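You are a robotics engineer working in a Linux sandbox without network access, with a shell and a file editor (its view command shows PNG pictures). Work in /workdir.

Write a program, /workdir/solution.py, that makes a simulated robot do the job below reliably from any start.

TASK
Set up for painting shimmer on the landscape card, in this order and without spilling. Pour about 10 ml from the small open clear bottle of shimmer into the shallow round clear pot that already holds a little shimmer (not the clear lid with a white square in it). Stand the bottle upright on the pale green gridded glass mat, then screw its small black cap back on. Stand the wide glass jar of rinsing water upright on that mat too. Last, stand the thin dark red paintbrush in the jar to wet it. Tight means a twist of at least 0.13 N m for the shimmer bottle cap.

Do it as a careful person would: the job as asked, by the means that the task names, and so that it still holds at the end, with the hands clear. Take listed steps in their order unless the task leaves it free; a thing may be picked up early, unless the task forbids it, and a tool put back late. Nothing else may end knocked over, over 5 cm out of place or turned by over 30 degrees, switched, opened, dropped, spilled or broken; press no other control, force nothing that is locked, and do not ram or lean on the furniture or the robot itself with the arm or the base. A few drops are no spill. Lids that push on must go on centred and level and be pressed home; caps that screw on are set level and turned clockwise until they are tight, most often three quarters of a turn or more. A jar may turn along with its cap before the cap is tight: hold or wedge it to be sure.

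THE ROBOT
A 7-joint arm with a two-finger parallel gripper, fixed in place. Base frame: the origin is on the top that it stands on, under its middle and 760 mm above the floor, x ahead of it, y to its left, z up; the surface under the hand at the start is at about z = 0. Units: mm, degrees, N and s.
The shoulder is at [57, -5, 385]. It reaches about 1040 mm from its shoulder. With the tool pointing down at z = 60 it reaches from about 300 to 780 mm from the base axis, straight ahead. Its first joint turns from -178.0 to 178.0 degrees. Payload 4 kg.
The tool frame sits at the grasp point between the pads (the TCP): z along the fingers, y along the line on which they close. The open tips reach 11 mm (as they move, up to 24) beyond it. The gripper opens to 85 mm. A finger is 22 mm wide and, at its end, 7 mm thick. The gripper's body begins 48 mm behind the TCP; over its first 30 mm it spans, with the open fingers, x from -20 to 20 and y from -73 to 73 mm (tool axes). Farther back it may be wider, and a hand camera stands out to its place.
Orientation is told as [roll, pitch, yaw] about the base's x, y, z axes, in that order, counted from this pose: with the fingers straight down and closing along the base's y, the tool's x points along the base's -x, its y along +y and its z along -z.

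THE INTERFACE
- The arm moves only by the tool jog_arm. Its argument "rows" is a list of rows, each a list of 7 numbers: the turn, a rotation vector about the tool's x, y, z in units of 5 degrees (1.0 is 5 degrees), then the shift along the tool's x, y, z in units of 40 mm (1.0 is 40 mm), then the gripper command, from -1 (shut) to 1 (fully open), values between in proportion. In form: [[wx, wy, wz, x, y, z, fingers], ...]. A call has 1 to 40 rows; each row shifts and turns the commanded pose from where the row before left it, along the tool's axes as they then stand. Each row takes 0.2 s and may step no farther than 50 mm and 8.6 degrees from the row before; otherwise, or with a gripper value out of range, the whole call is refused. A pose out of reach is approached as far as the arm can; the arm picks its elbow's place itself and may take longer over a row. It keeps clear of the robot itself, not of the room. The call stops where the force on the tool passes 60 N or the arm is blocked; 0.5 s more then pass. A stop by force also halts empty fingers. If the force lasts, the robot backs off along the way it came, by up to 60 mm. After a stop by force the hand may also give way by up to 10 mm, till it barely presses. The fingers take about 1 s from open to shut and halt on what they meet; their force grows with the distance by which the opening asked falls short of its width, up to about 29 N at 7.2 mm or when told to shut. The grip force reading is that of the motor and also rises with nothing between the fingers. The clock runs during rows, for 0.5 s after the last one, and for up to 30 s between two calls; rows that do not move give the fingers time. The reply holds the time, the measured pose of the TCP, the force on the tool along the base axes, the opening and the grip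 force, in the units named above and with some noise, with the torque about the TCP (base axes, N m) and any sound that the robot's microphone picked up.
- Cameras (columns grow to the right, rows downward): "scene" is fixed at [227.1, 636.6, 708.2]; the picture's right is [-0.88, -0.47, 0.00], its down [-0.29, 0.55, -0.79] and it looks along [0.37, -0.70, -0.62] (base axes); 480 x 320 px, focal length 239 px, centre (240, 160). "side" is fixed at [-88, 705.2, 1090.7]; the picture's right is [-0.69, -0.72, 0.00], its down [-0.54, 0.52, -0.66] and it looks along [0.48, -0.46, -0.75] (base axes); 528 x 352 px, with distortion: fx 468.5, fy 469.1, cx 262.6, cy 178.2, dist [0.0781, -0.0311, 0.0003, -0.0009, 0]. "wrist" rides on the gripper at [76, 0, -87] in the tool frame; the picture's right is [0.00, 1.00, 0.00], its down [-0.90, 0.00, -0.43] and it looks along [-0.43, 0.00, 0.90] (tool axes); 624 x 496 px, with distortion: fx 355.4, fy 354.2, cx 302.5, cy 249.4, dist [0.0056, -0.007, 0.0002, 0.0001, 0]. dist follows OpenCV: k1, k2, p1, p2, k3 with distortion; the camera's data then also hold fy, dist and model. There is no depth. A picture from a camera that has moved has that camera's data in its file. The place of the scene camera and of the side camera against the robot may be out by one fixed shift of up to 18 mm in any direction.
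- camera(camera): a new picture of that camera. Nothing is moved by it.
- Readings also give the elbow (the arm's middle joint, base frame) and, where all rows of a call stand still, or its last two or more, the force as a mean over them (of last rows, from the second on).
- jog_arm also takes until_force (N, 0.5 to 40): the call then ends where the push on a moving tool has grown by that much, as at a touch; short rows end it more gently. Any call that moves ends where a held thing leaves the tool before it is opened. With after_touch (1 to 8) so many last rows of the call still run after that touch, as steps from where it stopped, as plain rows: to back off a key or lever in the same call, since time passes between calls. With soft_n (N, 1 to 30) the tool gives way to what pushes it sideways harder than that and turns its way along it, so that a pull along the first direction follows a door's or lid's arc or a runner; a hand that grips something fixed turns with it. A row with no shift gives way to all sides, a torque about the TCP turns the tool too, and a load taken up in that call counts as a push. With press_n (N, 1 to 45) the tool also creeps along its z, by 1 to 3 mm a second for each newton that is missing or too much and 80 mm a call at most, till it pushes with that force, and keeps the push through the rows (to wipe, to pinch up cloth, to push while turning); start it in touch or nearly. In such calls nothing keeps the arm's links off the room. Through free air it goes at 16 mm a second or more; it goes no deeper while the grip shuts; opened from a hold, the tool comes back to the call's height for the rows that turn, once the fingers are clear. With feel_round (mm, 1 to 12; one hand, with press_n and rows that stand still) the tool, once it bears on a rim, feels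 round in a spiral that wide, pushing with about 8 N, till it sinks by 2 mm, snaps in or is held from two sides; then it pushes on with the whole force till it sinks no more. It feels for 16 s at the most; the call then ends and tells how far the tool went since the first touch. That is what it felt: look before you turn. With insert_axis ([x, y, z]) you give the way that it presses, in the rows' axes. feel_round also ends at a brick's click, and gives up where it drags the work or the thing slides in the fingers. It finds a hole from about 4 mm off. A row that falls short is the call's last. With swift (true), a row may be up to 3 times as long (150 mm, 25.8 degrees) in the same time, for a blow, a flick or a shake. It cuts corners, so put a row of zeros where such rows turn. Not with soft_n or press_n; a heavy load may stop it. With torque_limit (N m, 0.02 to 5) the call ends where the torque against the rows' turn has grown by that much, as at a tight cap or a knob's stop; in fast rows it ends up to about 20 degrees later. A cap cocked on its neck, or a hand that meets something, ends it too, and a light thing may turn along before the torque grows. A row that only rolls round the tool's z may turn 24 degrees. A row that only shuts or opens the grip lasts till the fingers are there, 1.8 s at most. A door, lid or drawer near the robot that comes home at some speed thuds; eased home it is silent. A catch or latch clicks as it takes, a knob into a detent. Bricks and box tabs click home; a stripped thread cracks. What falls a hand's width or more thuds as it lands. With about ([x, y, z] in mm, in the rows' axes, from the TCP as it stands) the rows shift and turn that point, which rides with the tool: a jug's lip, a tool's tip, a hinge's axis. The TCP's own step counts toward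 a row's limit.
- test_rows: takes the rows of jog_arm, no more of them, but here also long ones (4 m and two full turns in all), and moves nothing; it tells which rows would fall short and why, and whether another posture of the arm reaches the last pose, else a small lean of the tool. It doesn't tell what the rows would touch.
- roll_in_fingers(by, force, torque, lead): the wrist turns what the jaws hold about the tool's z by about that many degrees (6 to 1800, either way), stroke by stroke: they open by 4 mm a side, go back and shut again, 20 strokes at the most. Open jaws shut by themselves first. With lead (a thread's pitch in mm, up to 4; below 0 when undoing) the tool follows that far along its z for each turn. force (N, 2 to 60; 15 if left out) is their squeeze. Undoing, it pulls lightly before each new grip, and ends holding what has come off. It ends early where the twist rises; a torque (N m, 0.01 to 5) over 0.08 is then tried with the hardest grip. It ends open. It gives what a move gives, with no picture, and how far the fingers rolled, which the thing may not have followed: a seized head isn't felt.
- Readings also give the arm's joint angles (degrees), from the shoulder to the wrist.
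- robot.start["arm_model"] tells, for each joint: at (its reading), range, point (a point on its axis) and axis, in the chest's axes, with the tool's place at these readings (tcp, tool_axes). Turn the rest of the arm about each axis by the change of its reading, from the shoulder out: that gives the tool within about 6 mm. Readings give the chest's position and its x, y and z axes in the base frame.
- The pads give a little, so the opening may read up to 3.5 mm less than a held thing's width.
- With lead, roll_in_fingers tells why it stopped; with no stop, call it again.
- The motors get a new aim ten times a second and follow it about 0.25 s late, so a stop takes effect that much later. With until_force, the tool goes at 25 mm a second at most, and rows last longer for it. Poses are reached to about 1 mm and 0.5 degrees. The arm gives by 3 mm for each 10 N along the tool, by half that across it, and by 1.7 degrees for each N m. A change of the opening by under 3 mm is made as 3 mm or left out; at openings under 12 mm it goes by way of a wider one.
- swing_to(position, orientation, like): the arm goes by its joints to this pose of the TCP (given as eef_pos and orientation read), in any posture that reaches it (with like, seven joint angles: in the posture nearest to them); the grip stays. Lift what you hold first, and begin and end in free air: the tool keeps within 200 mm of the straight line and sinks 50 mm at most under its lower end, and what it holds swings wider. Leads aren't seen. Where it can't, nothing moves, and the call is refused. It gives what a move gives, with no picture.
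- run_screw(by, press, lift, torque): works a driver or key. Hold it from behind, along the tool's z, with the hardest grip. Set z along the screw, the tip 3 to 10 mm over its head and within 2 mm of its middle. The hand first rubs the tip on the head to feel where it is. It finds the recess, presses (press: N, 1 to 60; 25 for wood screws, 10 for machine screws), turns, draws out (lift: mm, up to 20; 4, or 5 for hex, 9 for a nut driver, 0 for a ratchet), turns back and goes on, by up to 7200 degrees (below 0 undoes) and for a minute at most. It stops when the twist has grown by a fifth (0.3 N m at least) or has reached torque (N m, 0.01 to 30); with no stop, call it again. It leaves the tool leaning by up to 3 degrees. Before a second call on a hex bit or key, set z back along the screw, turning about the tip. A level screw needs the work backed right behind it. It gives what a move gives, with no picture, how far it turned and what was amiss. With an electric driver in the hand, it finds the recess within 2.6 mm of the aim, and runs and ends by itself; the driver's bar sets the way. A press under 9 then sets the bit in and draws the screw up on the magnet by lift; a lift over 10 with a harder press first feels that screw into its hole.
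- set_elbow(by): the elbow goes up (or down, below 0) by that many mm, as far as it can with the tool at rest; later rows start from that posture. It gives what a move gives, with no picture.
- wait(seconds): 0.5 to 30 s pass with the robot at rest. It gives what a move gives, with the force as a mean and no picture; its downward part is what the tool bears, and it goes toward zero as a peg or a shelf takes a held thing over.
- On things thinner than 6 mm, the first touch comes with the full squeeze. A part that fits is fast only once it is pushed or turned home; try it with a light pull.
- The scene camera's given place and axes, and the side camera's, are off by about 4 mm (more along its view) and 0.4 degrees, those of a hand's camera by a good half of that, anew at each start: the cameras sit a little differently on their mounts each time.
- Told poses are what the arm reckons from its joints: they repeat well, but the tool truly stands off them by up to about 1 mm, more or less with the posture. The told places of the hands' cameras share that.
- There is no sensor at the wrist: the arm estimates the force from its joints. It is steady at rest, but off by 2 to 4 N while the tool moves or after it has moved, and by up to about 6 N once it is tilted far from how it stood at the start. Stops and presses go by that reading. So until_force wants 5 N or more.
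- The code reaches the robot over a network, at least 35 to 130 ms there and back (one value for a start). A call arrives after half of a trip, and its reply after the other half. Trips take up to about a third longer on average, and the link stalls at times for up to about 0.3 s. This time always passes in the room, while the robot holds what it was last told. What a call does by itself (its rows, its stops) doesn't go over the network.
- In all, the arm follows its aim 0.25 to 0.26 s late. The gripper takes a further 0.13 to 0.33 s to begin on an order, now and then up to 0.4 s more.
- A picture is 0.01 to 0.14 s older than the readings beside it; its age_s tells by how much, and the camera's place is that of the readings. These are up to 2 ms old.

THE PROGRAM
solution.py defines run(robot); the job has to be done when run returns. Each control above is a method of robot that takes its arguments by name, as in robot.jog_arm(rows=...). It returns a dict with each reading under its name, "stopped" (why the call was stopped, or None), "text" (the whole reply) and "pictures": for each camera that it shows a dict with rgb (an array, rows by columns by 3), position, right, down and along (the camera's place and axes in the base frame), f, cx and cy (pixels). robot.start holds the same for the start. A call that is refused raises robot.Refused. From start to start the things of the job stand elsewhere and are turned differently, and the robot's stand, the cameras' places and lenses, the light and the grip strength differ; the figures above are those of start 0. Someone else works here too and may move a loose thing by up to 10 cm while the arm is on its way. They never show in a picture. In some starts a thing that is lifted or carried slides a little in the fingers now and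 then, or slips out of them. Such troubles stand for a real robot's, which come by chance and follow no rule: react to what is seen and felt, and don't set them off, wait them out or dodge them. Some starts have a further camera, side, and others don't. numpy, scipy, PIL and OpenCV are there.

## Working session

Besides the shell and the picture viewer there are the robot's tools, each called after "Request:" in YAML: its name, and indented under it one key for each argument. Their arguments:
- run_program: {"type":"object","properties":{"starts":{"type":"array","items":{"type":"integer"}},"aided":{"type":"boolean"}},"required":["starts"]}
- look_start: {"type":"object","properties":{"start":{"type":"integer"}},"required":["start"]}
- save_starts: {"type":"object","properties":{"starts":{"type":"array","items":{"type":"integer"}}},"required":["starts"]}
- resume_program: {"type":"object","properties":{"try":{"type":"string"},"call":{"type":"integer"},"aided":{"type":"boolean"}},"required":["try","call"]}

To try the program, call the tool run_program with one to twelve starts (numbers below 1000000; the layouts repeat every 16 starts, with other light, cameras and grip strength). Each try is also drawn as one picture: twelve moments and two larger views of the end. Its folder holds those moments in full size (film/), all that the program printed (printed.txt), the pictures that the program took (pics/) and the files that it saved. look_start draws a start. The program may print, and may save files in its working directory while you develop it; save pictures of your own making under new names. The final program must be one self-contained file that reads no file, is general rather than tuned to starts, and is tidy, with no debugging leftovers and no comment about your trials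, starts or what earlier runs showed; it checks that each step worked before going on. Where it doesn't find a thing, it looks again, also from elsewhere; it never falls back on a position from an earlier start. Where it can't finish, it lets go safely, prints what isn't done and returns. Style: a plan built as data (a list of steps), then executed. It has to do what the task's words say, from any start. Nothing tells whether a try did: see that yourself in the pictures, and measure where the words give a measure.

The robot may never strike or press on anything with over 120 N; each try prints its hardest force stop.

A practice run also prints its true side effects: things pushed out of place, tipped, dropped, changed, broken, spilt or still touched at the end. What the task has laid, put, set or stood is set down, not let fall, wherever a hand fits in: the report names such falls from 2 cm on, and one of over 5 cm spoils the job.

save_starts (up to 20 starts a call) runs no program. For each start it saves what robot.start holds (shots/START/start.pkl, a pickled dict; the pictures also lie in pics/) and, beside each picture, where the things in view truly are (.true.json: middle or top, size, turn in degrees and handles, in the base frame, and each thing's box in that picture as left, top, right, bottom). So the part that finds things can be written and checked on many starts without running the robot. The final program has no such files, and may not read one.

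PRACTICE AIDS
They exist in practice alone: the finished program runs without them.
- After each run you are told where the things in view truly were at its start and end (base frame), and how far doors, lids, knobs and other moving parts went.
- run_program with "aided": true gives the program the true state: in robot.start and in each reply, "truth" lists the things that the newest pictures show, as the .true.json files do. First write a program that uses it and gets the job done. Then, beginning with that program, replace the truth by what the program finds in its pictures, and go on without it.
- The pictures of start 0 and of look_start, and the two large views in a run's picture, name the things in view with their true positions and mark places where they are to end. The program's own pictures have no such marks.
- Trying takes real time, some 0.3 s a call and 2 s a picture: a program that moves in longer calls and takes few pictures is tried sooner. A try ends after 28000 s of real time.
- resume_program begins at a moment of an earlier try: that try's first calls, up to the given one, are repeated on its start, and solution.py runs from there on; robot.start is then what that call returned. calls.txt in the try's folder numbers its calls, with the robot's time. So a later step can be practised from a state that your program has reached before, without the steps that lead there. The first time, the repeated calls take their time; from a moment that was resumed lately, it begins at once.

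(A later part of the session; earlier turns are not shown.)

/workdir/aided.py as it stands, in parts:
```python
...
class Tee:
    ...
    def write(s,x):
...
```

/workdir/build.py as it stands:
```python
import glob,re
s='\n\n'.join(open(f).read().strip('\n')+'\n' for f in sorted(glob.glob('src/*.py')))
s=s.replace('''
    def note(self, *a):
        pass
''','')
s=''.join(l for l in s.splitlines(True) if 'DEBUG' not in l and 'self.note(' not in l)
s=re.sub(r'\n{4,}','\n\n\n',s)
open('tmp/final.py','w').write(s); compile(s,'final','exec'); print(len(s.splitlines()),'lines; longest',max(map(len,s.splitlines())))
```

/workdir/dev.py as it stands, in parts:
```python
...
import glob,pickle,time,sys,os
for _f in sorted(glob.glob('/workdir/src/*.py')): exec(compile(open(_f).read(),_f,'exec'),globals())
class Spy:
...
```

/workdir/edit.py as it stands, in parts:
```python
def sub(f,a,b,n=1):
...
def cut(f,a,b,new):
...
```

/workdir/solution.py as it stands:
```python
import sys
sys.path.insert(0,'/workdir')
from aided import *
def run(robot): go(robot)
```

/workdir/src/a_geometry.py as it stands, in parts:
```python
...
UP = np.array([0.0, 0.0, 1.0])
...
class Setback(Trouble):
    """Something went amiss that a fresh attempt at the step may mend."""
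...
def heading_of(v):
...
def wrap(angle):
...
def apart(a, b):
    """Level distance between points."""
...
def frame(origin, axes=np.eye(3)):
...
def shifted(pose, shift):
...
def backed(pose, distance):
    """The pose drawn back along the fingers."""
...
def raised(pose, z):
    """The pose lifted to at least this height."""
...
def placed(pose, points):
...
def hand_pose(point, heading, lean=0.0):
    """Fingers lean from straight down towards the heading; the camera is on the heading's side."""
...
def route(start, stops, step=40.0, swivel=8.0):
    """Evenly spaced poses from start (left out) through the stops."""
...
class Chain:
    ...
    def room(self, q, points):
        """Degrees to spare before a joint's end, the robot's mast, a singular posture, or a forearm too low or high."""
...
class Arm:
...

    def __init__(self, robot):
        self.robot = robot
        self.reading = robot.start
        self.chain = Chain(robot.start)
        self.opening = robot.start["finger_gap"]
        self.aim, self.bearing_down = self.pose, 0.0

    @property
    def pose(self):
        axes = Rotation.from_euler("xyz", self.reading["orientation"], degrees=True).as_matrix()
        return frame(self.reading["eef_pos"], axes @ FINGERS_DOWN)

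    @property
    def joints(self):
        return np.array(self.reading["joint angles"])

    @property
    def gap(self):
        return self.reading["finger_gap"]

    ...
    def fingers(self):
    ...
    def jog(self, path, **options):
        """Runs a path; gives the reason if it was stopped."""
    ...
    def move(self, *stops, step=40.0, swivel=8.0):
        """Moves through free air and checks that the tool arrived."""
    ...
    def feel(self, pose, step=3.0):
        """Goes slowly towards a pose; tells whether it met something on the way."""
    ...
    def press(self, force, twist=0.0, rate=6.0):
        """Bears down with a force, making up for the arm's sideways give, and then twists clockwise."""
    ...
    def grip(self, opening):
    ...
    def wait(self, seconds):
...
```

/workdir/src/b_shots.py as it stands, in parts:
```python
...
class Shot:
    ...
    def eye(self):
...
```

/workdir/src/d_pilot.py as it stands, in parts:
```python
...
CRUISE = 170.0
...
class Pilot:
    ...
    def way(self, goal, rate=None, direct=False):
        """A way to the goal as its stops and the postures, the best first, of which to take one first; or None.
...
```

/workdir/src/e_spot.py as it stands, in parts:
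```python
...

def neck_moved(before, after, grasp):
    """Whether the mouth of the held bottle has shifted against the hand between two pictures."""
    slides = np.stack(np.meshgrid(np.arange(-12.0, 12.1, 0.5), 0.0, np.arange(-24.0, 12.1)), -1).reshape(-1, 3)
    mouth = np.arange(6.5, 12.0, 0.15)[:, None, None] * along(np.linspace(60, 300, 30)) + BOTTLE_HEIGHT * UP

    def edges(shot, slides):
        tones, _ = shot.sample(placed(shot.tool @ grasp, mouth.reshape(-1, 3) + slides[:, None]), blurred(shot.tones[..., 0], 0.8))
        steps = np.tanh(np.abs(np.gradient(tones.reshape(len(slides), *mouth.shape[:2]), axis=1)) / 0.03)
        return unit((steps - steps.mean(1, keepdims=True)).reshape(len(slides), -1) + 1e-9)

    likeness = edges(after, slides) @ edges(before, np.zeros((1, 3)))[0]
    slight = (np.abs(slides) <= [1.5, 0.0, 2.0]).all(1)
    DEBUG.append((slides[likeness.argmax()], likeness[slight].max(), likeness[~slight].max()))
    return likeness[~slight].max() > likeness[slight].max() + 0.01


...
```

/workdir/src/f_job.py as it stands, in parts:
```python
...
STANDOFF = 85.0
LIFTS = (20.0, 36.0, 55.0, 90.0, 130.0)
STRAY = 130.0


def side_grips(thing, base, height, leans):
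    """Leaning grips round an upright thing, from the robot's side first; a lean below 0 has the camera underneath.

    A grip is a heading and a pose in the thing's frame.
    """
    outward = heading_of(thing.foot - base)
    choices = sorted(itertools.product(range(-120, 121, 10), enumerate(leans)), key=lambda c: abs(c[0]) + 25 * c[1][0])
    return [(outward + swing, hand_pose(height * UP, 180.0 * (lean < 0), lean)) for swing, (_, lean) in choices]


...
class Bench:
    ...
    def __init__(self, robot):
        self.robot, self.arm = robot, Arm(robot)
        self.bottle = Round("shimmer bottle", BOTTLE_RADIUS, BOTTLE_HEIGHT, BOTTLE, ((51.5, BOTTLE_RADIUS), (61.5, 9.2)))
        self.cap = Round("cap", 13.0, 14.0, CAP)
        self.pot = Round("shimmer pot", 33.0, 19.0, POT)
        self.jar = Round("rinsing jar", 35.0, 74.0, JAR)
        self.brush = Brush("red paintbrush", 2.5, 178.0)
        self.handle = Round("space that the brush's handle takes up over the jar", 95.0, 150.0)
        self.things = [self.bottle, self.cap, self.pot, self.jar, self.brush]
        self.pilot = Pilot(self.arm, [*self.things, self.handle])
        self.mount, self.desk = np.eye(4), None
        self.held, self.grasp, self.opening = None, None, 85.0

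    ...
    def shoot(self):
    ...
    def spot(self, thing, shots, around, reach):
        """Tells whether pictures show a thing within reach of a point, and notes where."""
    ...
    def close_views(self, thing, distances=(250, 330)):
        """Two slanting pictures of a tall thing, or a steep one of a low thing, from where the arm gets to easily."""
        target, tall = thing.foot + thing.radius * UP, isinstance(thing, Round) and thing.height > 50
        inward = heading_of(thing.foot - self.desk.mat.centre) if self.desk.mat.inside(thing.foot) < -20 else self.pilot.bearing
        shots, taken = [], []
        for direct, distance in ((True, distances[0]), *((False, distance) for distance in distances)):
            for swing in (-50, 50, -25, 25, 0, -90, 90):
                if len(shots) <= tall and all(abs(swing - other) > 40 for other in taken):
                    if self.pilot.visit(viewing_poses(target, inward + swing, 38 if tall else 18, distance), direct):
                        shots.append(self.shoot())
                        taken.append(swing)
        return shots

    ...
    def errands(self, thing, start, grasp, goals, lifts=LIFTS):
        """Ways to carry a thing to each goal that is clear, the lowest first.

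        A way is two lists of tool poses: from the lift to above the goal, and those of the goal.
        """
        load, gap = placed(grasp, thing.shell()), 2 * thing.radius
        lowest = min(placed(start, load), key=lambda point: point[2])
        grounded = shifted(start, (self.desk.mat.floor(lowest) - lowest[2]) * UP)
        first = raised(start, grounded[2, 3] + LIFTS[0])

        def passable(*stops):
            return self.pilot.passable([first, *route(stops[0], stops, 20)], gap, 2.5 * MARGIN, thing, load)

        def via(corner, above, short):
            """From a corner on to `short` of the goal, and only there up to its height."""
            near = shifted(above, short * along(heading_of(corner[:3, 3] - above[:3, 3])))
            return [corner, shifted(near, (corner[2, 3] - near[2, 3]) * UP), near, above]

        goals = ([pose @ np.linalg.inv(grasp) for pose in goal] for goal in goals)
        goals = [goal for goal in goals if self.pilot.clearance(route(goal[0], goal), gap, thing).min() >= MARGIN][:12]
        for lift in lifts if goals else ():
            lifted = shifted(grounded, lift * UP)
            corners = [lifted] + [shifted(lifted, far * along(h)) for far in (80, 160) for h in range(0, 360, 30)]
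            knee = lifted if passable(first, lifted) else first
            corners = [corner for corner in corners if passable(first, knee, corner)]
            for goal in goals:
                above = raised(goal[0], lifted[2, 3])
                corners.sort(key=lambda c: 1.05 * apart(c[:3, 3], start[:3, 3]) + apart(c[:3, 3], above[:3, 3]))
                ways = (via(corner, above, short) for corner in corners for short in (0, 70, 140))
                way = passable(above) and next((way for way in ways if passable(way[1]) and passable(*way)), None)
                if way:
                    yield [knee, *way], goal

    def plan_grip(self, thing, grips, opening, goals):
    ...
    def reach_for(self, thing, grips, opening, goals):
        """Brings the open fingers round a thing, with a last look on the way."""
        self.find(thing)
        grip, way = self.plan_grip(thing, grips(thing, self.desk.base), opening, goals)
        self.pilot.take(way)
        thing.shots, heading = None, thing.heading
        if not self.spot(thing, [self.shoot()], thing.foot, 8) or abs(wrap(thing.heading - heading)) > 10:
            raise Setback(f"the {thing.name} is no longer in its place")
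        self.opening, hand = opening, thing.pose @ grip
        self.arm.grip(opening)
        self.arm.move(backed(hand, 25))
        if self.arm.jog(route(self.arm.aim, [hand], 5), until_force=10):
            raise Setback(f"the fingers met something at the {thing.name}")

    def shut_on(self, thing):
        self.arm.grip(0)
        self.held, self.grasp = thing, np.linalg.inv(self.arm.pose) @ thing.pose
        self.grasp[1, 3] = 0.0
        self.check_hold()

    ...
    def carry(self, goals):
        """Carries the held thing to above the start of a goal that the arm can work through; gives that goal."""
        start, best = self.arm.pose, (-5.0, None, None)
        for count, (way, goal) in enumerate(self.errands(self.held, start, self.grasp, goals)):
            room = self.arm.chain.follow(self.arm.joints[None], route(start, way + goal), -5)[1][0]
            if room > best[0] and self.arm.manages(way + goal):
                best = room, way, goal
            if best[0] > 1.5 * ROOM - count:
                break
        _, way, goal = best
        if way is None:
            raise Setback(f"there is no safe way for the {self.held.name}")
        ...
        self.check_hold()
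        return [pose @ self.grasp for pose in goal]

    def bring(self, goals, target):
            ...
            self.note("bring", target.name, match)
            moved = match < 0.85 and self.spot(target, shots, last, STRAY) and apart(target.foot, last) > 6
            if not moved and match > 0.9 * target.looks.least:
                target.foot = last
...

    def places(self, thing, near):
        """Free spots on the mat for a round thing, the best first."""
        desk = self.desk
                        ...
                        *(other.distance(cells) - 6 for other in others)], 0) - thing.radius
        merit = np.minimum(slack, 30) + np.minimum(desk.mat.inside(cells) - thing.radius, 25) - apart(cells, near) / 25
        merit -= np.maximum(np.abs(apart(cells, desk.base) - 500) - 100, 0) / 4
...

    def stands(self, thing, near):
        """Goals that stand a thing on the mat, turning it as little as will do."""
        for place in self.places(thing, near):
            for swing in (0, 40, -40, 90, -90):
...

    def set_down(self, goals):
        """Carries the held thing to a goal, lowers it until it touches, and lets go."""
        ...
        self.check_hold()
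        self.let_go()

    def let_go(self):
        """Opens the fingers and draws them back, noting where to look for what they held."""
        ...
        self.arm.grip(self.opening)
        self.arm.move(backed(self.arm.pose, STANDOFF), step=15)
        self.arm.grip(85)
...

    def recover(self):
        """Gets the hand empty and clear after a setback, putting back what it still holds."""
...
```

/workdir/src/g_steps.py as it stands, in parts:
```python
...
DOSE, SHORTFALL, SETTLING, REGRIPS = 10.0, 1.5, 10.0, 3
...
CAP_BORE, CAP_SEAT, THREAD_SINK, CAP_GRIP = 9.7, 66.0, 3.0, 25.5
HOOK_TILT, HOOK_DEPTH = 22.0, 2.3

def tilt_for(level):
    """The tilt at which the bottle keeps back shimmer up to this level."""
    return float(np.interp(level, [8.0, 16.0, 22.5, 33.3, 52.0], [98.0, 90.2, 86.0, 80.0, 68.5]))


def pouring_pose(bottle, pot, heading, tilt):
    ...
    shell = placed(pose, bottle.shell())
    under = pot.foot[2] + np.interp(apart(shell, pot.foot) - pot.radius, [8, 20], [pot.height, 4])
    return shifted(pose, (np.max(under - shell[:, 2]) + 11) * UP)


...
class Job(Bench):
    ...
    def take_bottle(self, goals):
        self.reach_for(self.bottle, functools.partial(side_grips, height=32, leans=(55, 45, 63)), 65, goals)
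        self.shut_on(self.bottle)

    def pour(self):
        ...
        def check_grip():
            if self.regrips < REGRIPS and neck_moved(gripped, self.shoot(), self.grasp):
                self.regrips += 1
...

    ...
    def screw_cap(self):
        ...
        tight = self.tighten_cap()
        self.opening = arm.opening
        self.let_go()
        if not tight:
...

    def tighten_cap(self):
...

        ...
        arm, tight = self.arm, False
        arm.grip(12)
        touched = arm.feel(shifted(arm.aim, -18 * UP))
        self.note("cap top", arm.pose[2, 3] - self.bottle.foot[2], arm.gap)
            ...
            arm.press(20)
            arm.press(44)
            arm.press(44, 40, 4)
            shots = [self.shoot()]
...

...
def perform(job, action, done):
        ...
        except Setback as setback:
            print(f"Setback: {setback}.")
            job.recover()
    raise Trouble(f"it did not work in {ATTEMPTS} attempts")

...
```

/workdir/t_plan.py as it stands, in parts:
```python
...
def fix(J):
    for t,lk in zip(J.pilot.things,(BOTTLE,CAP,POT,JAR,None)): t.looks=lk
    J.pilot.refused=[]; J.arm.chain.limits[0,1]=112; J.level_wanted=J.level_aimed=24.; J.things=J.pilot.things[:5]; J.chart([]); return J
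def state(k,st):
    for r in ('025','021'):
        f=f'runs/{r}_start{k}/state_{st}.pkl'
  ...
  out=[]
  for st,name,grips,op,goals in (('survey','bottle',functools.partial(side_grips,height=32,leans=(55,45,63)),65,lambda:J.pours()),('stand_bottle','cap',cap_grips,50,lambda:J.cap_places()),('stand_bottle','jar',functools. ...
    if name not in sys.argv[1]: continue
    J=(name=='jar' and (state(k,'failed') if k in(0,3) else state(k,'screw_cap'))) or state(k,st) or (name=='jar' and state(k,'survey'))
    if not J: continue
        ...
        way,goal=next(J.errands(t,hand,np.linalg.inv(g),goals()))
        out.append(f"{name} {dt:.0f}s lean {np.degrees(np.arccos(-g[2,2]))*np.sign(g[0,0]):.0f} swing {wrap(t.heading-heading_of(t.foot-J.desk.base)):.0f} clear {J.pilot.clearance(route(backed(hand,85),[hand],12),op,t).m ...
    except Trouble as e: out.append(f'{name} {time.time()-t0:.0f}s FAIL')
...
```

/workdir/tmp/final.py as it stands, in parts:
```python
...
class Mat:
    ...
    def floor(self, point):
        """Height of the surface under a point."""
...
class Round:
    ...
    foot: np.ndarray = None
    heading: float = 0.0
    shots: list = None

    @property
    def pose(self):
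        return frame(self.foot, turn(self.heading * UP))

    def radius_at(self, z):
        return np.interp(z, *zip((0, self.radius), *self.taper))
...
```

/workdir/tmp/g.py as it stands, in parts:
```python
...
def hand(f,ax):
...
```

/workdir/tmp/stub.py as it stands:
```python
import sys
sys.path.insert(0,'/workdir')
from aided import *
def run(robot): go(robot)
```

```bash
cd /workdir && mkdir -p old/src_029 && cp src/*.py old/src_029/ && cat > tmp/e1.py <<'E'
import sys; sys.path.insert(0,'/workdir')
from edit import *
sub('c','''    def radius_at(self, z):''','''    @property
    def tall(self):
        return 50 < self.height

    def radius_at(self, z):''')
sub('c','''    heading: float = 0.0
    shots: list = None

    @property
    def pose(self):
        return frame(self.foot + self.radius''','''    heading: float = 0.0
    shots: list = None
    tall = False

    @property
    def pose(self):
        return frame(self.foot + self.radius''')
sub('f','''LIFTS = (20.0, 36.0, 55.0, 90.0, 130.0)
''','''LIFTS, LEAST_LIFT, SAG = (4.0, 36.0, 55.0, 90.0, 130.0), 20.0, 26.0
''')
sub('f','def side_grips(thing, base, height, leans):','def side_grips(thing, base, height, leans, short=0.0):')
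sub('f','''    return [(outward + swing, hand_pose(height * UP, 180.0 * (lean < 0), lean)) for swing, (_, lean) in choices]''',
'''    return [(outward + swing, backed(hand_pose(height * UP, 180.0 * (lean < 0), lean), short)) for swing, (_, lean) in choices]''')
sub('f','''        target, tall = thing.foot + thing.radius * UP, isinstance(thing, Round) and thing.height > 50
''','''        target = thing.foot + thing.radius * UP
''')
sub('f','if len(shots) <= tall and','if len(shots) <= thing.tall and')
sub('f','38 if tall else 18','38 if thing.tall else 18')
cut('f','''        """Ways to carry a thing to each goal''','''        def passable(*stops)''','''        """Ways to carry a thing to each goal that is clear, the lowest first. A tall thing gets room to sag in the fingers.

        A way is two lists of tool poses: from the lift to above the goal, and those of the goal.
        """
        shell, gap, sag = thing.shell(), 2 * thing.radius, SAG * thing.tall
        load = placed(grasp, np.vstack([shell, shell[shell[:, 2] == 0] - sag * UP]))
        lowest = min(placed(start @ grasp, shell), key=lambda point: point[2])
        grounded = shifted(start, (self.desk.mat.floor(lowest) - lowest[2]) * UP)
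        first = raised(start, grounded[2, 3] + max(LIFTS[0] + sag, LEAST_LIFT))

''')
sub('f','lifted = shifted(grounded, lift * UP)','lifted = shifted(grounded, max(lift + sag, LEAST_LIFT) * UP)')
sub('f','''                    yield [knee, *way], goal
''','''                    yield [knee, *way], [*goal, backed(goal[-1], STANDOFF / 2)]
''')
sub('f','''and those of the goal.
''','''and those of the goal and a retreat.
''')
sub('f','return [pose @ self.grasp for pose in goal]','return [pose @ self.grasp for pose in goal[:-1]]')
cut('f','''        thing.shots, heading = None, thing.heading
''','''        self.opening, hand = opening''','''        thing.shots, heading = None, thing.heading
        hard_to_see = self.missed is not None and apart(thing.foot, self.missed) < 3
        if not (self.spot(thing, [self.shoot()], thing.foot, 8) or hard_to_see) or abs(wrap(thing.heading - heading)) > 10:
            self.missed = thing.foot
            raise Setback(f"the {thing.name} is not to be seen in its place")
''')
sub('f','''        """Brings the open fingers round a thing, with a last look on the way."""''','''        """Brings the open fingers round a thing, with a last look on the way.

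        If that look has missed a thing that was then found in the same place, it is just hard to see from there.
        """''')
sub('f','self.mount, self.desk = np.eye(4), None','self.mount, self.desk, self.missed = np.eye(4), None, None')
sub('f','''            moved = match < 0.85 and self.spot(target, shots, last, STRAY) and apart(target.foot, last) > 6
''','''            reach = STRAY if match < target.looks.least else 20
            moved = match < 0.85 and self.spot(target, shots, last, reach) and apart(target.foot, last) > 6
''')
sub('f','''    def places(self, thing, near):
        """Free spots on the mat for a round thing, the best first."""''','''    def places(self, thing, near, nearness):
        """Free spots on the mat for a round thing, the best first; `nearness` weighs a short way against room."""''')
sub('f','- apart(cells, near) / 25','- nearness * apart(cells, near)')
sub('f','def stands(self, thing, near):','def stands(self, thing, near, nearness=0.04):')
sub('f','self.places(thing, near):','self.places(thing, near, nearness):')
sub('f','self.arm.move(backed(self.arm.pose, STANDOFF), step=15)','self.arm.jog(route(self.arm.aim, [backed(self.arm.pose, STANDOFF)], 15))')
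cut('f','    def recover(self):',None,'''    def rests(self, thing):
        """Goals for getting rid of the held thing: back in its place or, for a tall thing, on the mat if that is nearer."""
        goals, here = [[shifted(thing.pose, 15 * UP), thing.pose]], self.arm.pose @ self.grasp
        if thing.tall:
            thing.heading = heading_of(here[:3, 0])
            goals += self.stands(thing, here[:3, 3], 0.6)
        return sorted(goals, key=lambda goal: apart(goal[-1][:3, 3], here[:3, 3]))

    def recover(self):
        """Gets the hand empty and clear after a setback, setting down what it still holds."""
        self.arm.wait(1)
        self.arm.aim = self.arm.pose
        if self.holding:
            self.arm.jog(route(self.arm.aim, [shifted(self.arm.aim, 6 * UP)], 3))
            try:
                return self.set_down(self.rests(self.held))
            except Setback:
                if self.holding:
                    self.arm.feel(shifted(self.arm.pose, -self.arm.pose[2, 3] * UP))
        if self.arm.pose[2, 3] < CRUISE - 20 or self.arm.opening < 85:
            self.let_go()
''')
sub('g','[8.0, 16.0, 22.5, 33.3, 52.0], [98.0, 90.2, 86.0, 80.0, 68.5]','[8.0, 16.0, 22.5, 28.6, 33.3, 52.0], [98.5, 91.2, 86.9, 82.9, 80.0, 68.5]')
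sub('g','[8, 20], [pot.height, 4])','[8, 20], [pot.height, np.interp(tilt, [0, 55], [16, 4])])')
sub('g','height=32, leans=(55, 45, 63))','height=25, leans=(55, 45, 63), short=5)')
sub('g','if self.regrips < REGRIPS and neck_moved(gripped, self.shoot(), self.grasp):','if neck_moved(gripped, self.shoot(), self.grasp, 1 if self.regrips < REGRIPS else 4):')
sub('e','def neck_moved(before, after, grasp):','def neck_moved(before, after, grasp, leeway):')
sub('e','np.arange(-24.0, 12.1)','np.arange(-28.0, 12.1)')
sub('e','<= [1.5, 0.0, 2.0]).all(1)','<= leeway * np.array([1.5, 0.0, 2.0])).all(1)')
sub('g','''        self.opening = arm.opening
        self.let_go()''','''        self.let_go()''')
sub('g','arm.grip(12)\n','arm.grip(0)\n')
sub('g','''            arm.press(44)
            arm.press(44, 40, 4)''','''            arm.press(CAP_PRESS)
            arm.press(CAP_PRESS, 40, 4)''')
sub('g','arm.press(44, 40, 4)','arm.press(CAP_PRESS, 40, 4)')
sub('g','HOOK_TILT, HOOK_DEPTH = 22.0, 2.3','HOOK_TILT, HOOK_DEPTH, CAP_PRESS = 22.0, 2.3, 40.0')
E
python tmp/e1.py && python - <<'E'
import re
s=open('/workdir/t_plan.py').read()
s=s.replace("height=32,leans=(55,45,63))","height=25,leans=(55,45,63),short=5)").replace("for r in ('025','021')","for r in ('029','025','021')").replace("J.pilot.refused=[];","J.missed=None; J.pilot.refused=[];")
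s=s.replace("(state(k,'failed') if k in(0,3) else state(k,'screw_cap'))","state(k,'screw_cap')").replace("lift {way[0][2,3]-hand[2,3]:.0f}","lift {way[1][2,3]-hand[2,3]:.0f}")
open('/workdir/t_plan.py','w').write(s)
E
(python t_plan.py bottle 0,1,2,3,4,5,6,7,8,9,10,11,12,13,14,15 > tmp/pb.txt 2>&1 &  timeout 560 python t_plan.py jar 0,1,2,3,4,5,6,7,8,9,10,11,12,13,14,15 > tmp/pj.txt 2>&1; wait); cat tmp/pb.txt tmp/pj.txt
```

```text
0 bottle 3s lean 55 swing -10 clear 26 lift 30 corner 0 short 0 sw1
1 bottle 1s lean 55 swing 0 clear 24 lift 30 corner 160 short 0 sw6
2 bottle 1s lean 55 swing 0 clear 21 lift 30 corner 80 short 0 sw1
3 bottle 2s lean 55 swing 40 clear 6 lift 30 corner 160 short 70 sw10
4 bottle 5s lean 55 swing -20 clear 40 lift 30 corner 80 short 0 sw5
5 bottle 3s lean 55 swing 0 clear 40 lift 30 corner 0 short 0 sw1
6 bottle 26s lean 45 swing 20 clear 30 lift 30 corner 0 short 0 sw2
7 bottle 1s lean 45 swing -10 clear 5 lift 30 corner 80 short 0 sw4
8 bottle 5s lean 55 swing 10 clear 38 lift 30 corner 0 short 0 sw1
9 bottle 1s lean 55 swing -30 clear 16 lift 30 corner 0 short 0 sw6
10 bottle 5s lean 55 swing 0 clear 23 lift 30 corner 80 short 70 sw1
11 bottle 9s lean 45 swing 20 clear 40 lift 30 corner 0 short 140 sw1
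12 bottle 2s lean 55 swing 70 clear 7 lift 30 corner 160 short 0 sw2
13 bottle 1s lean 45 swing -60 clear 16 lift 30 corner 80 short 0 sw14
14 bottle 20s lean 45 swing -10 clear 34 lift 30 corner 160 short 0 sw3
15 bottle 12s lean 63 swing 40 clear 15 lift 30 corner 80 short 70 sw3
0 jar 9s lean 48 swing 0 clear 7 lift 62 corner 160 short 0 sw16
1 jar 121s lean 35 swing 0 clear 21 lift 62 corner 160 short 0 sw7
2 jar 43s lean 35 swing 20 clear 6 lift 62 corner 80 short 0 sw10
3 jar 1s lean 48 swing 40 clear 13 lift 30 corner 0 short 0 sw0
4 jar 98s lean 35 swing 0 clear 6 lift 62 corner 0 short 0 sw12
5 jar 42s lean -20 swing 10 clear 10 lift 62 corner 160 short 0 sw14
6 jar 1s lean -20 swing 40 clear 14 lift 30 corner 160 short 140 sw12
7 jar 7s lean 35 swing 50 clear 6 lift 30 corner 160 short 140 sw10
8 jar 126s lean 35 swing 0 clear 14 lift 62 corner 80 short 0 sw10
9 jar 55s lean 35 swing 0 clear 13 lift 62 corner 0 short 0 sw12
10 jar 1s lean 35 swing 0 clear 18 lift 30 corner 0 short 0 sw10
11 jar 1s lean 35 swing 0 clear 27 lift 30 corner 160 short 0 sw10
12 jar 1s lean 35 swing 10 clear 15 lift 30 corner 80 short 0 sw12
13 jar 25s lean 35 swing 30 clear 7 lift 62 corner 0 short 0 sw16
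14 jar 1s lean 35 swing -20 clear 12 lift 30 corner 0 short 0 sw8
15 jar 1s lean 35 swing 30 clear 20 lift 30 corner 0 short 0 sw0
```

```bash
cd /workdir && python - <<'E'
from edit import *
sub('f','LIFTS, LEAST_LIFT, SAG = (4.0, 36.0, 55.0, 90.0, 130.0), 20.0, 26.0','LIFTS, LEAST_LIFT, SAG = (14.0, 36.0, 55.0, 90.0, 130.0), 20.0, 16.0')
sub('g','''            print(f"Setback: {setback}.")
            job.recover()''','''            print(f"Setback: {setback}.")
            with contextlib.suppress(Setback):
                job.recover()''')
E
cp tmp/stub.py solution.py; python build.py
```

```text
1688 lines; longest 141
```

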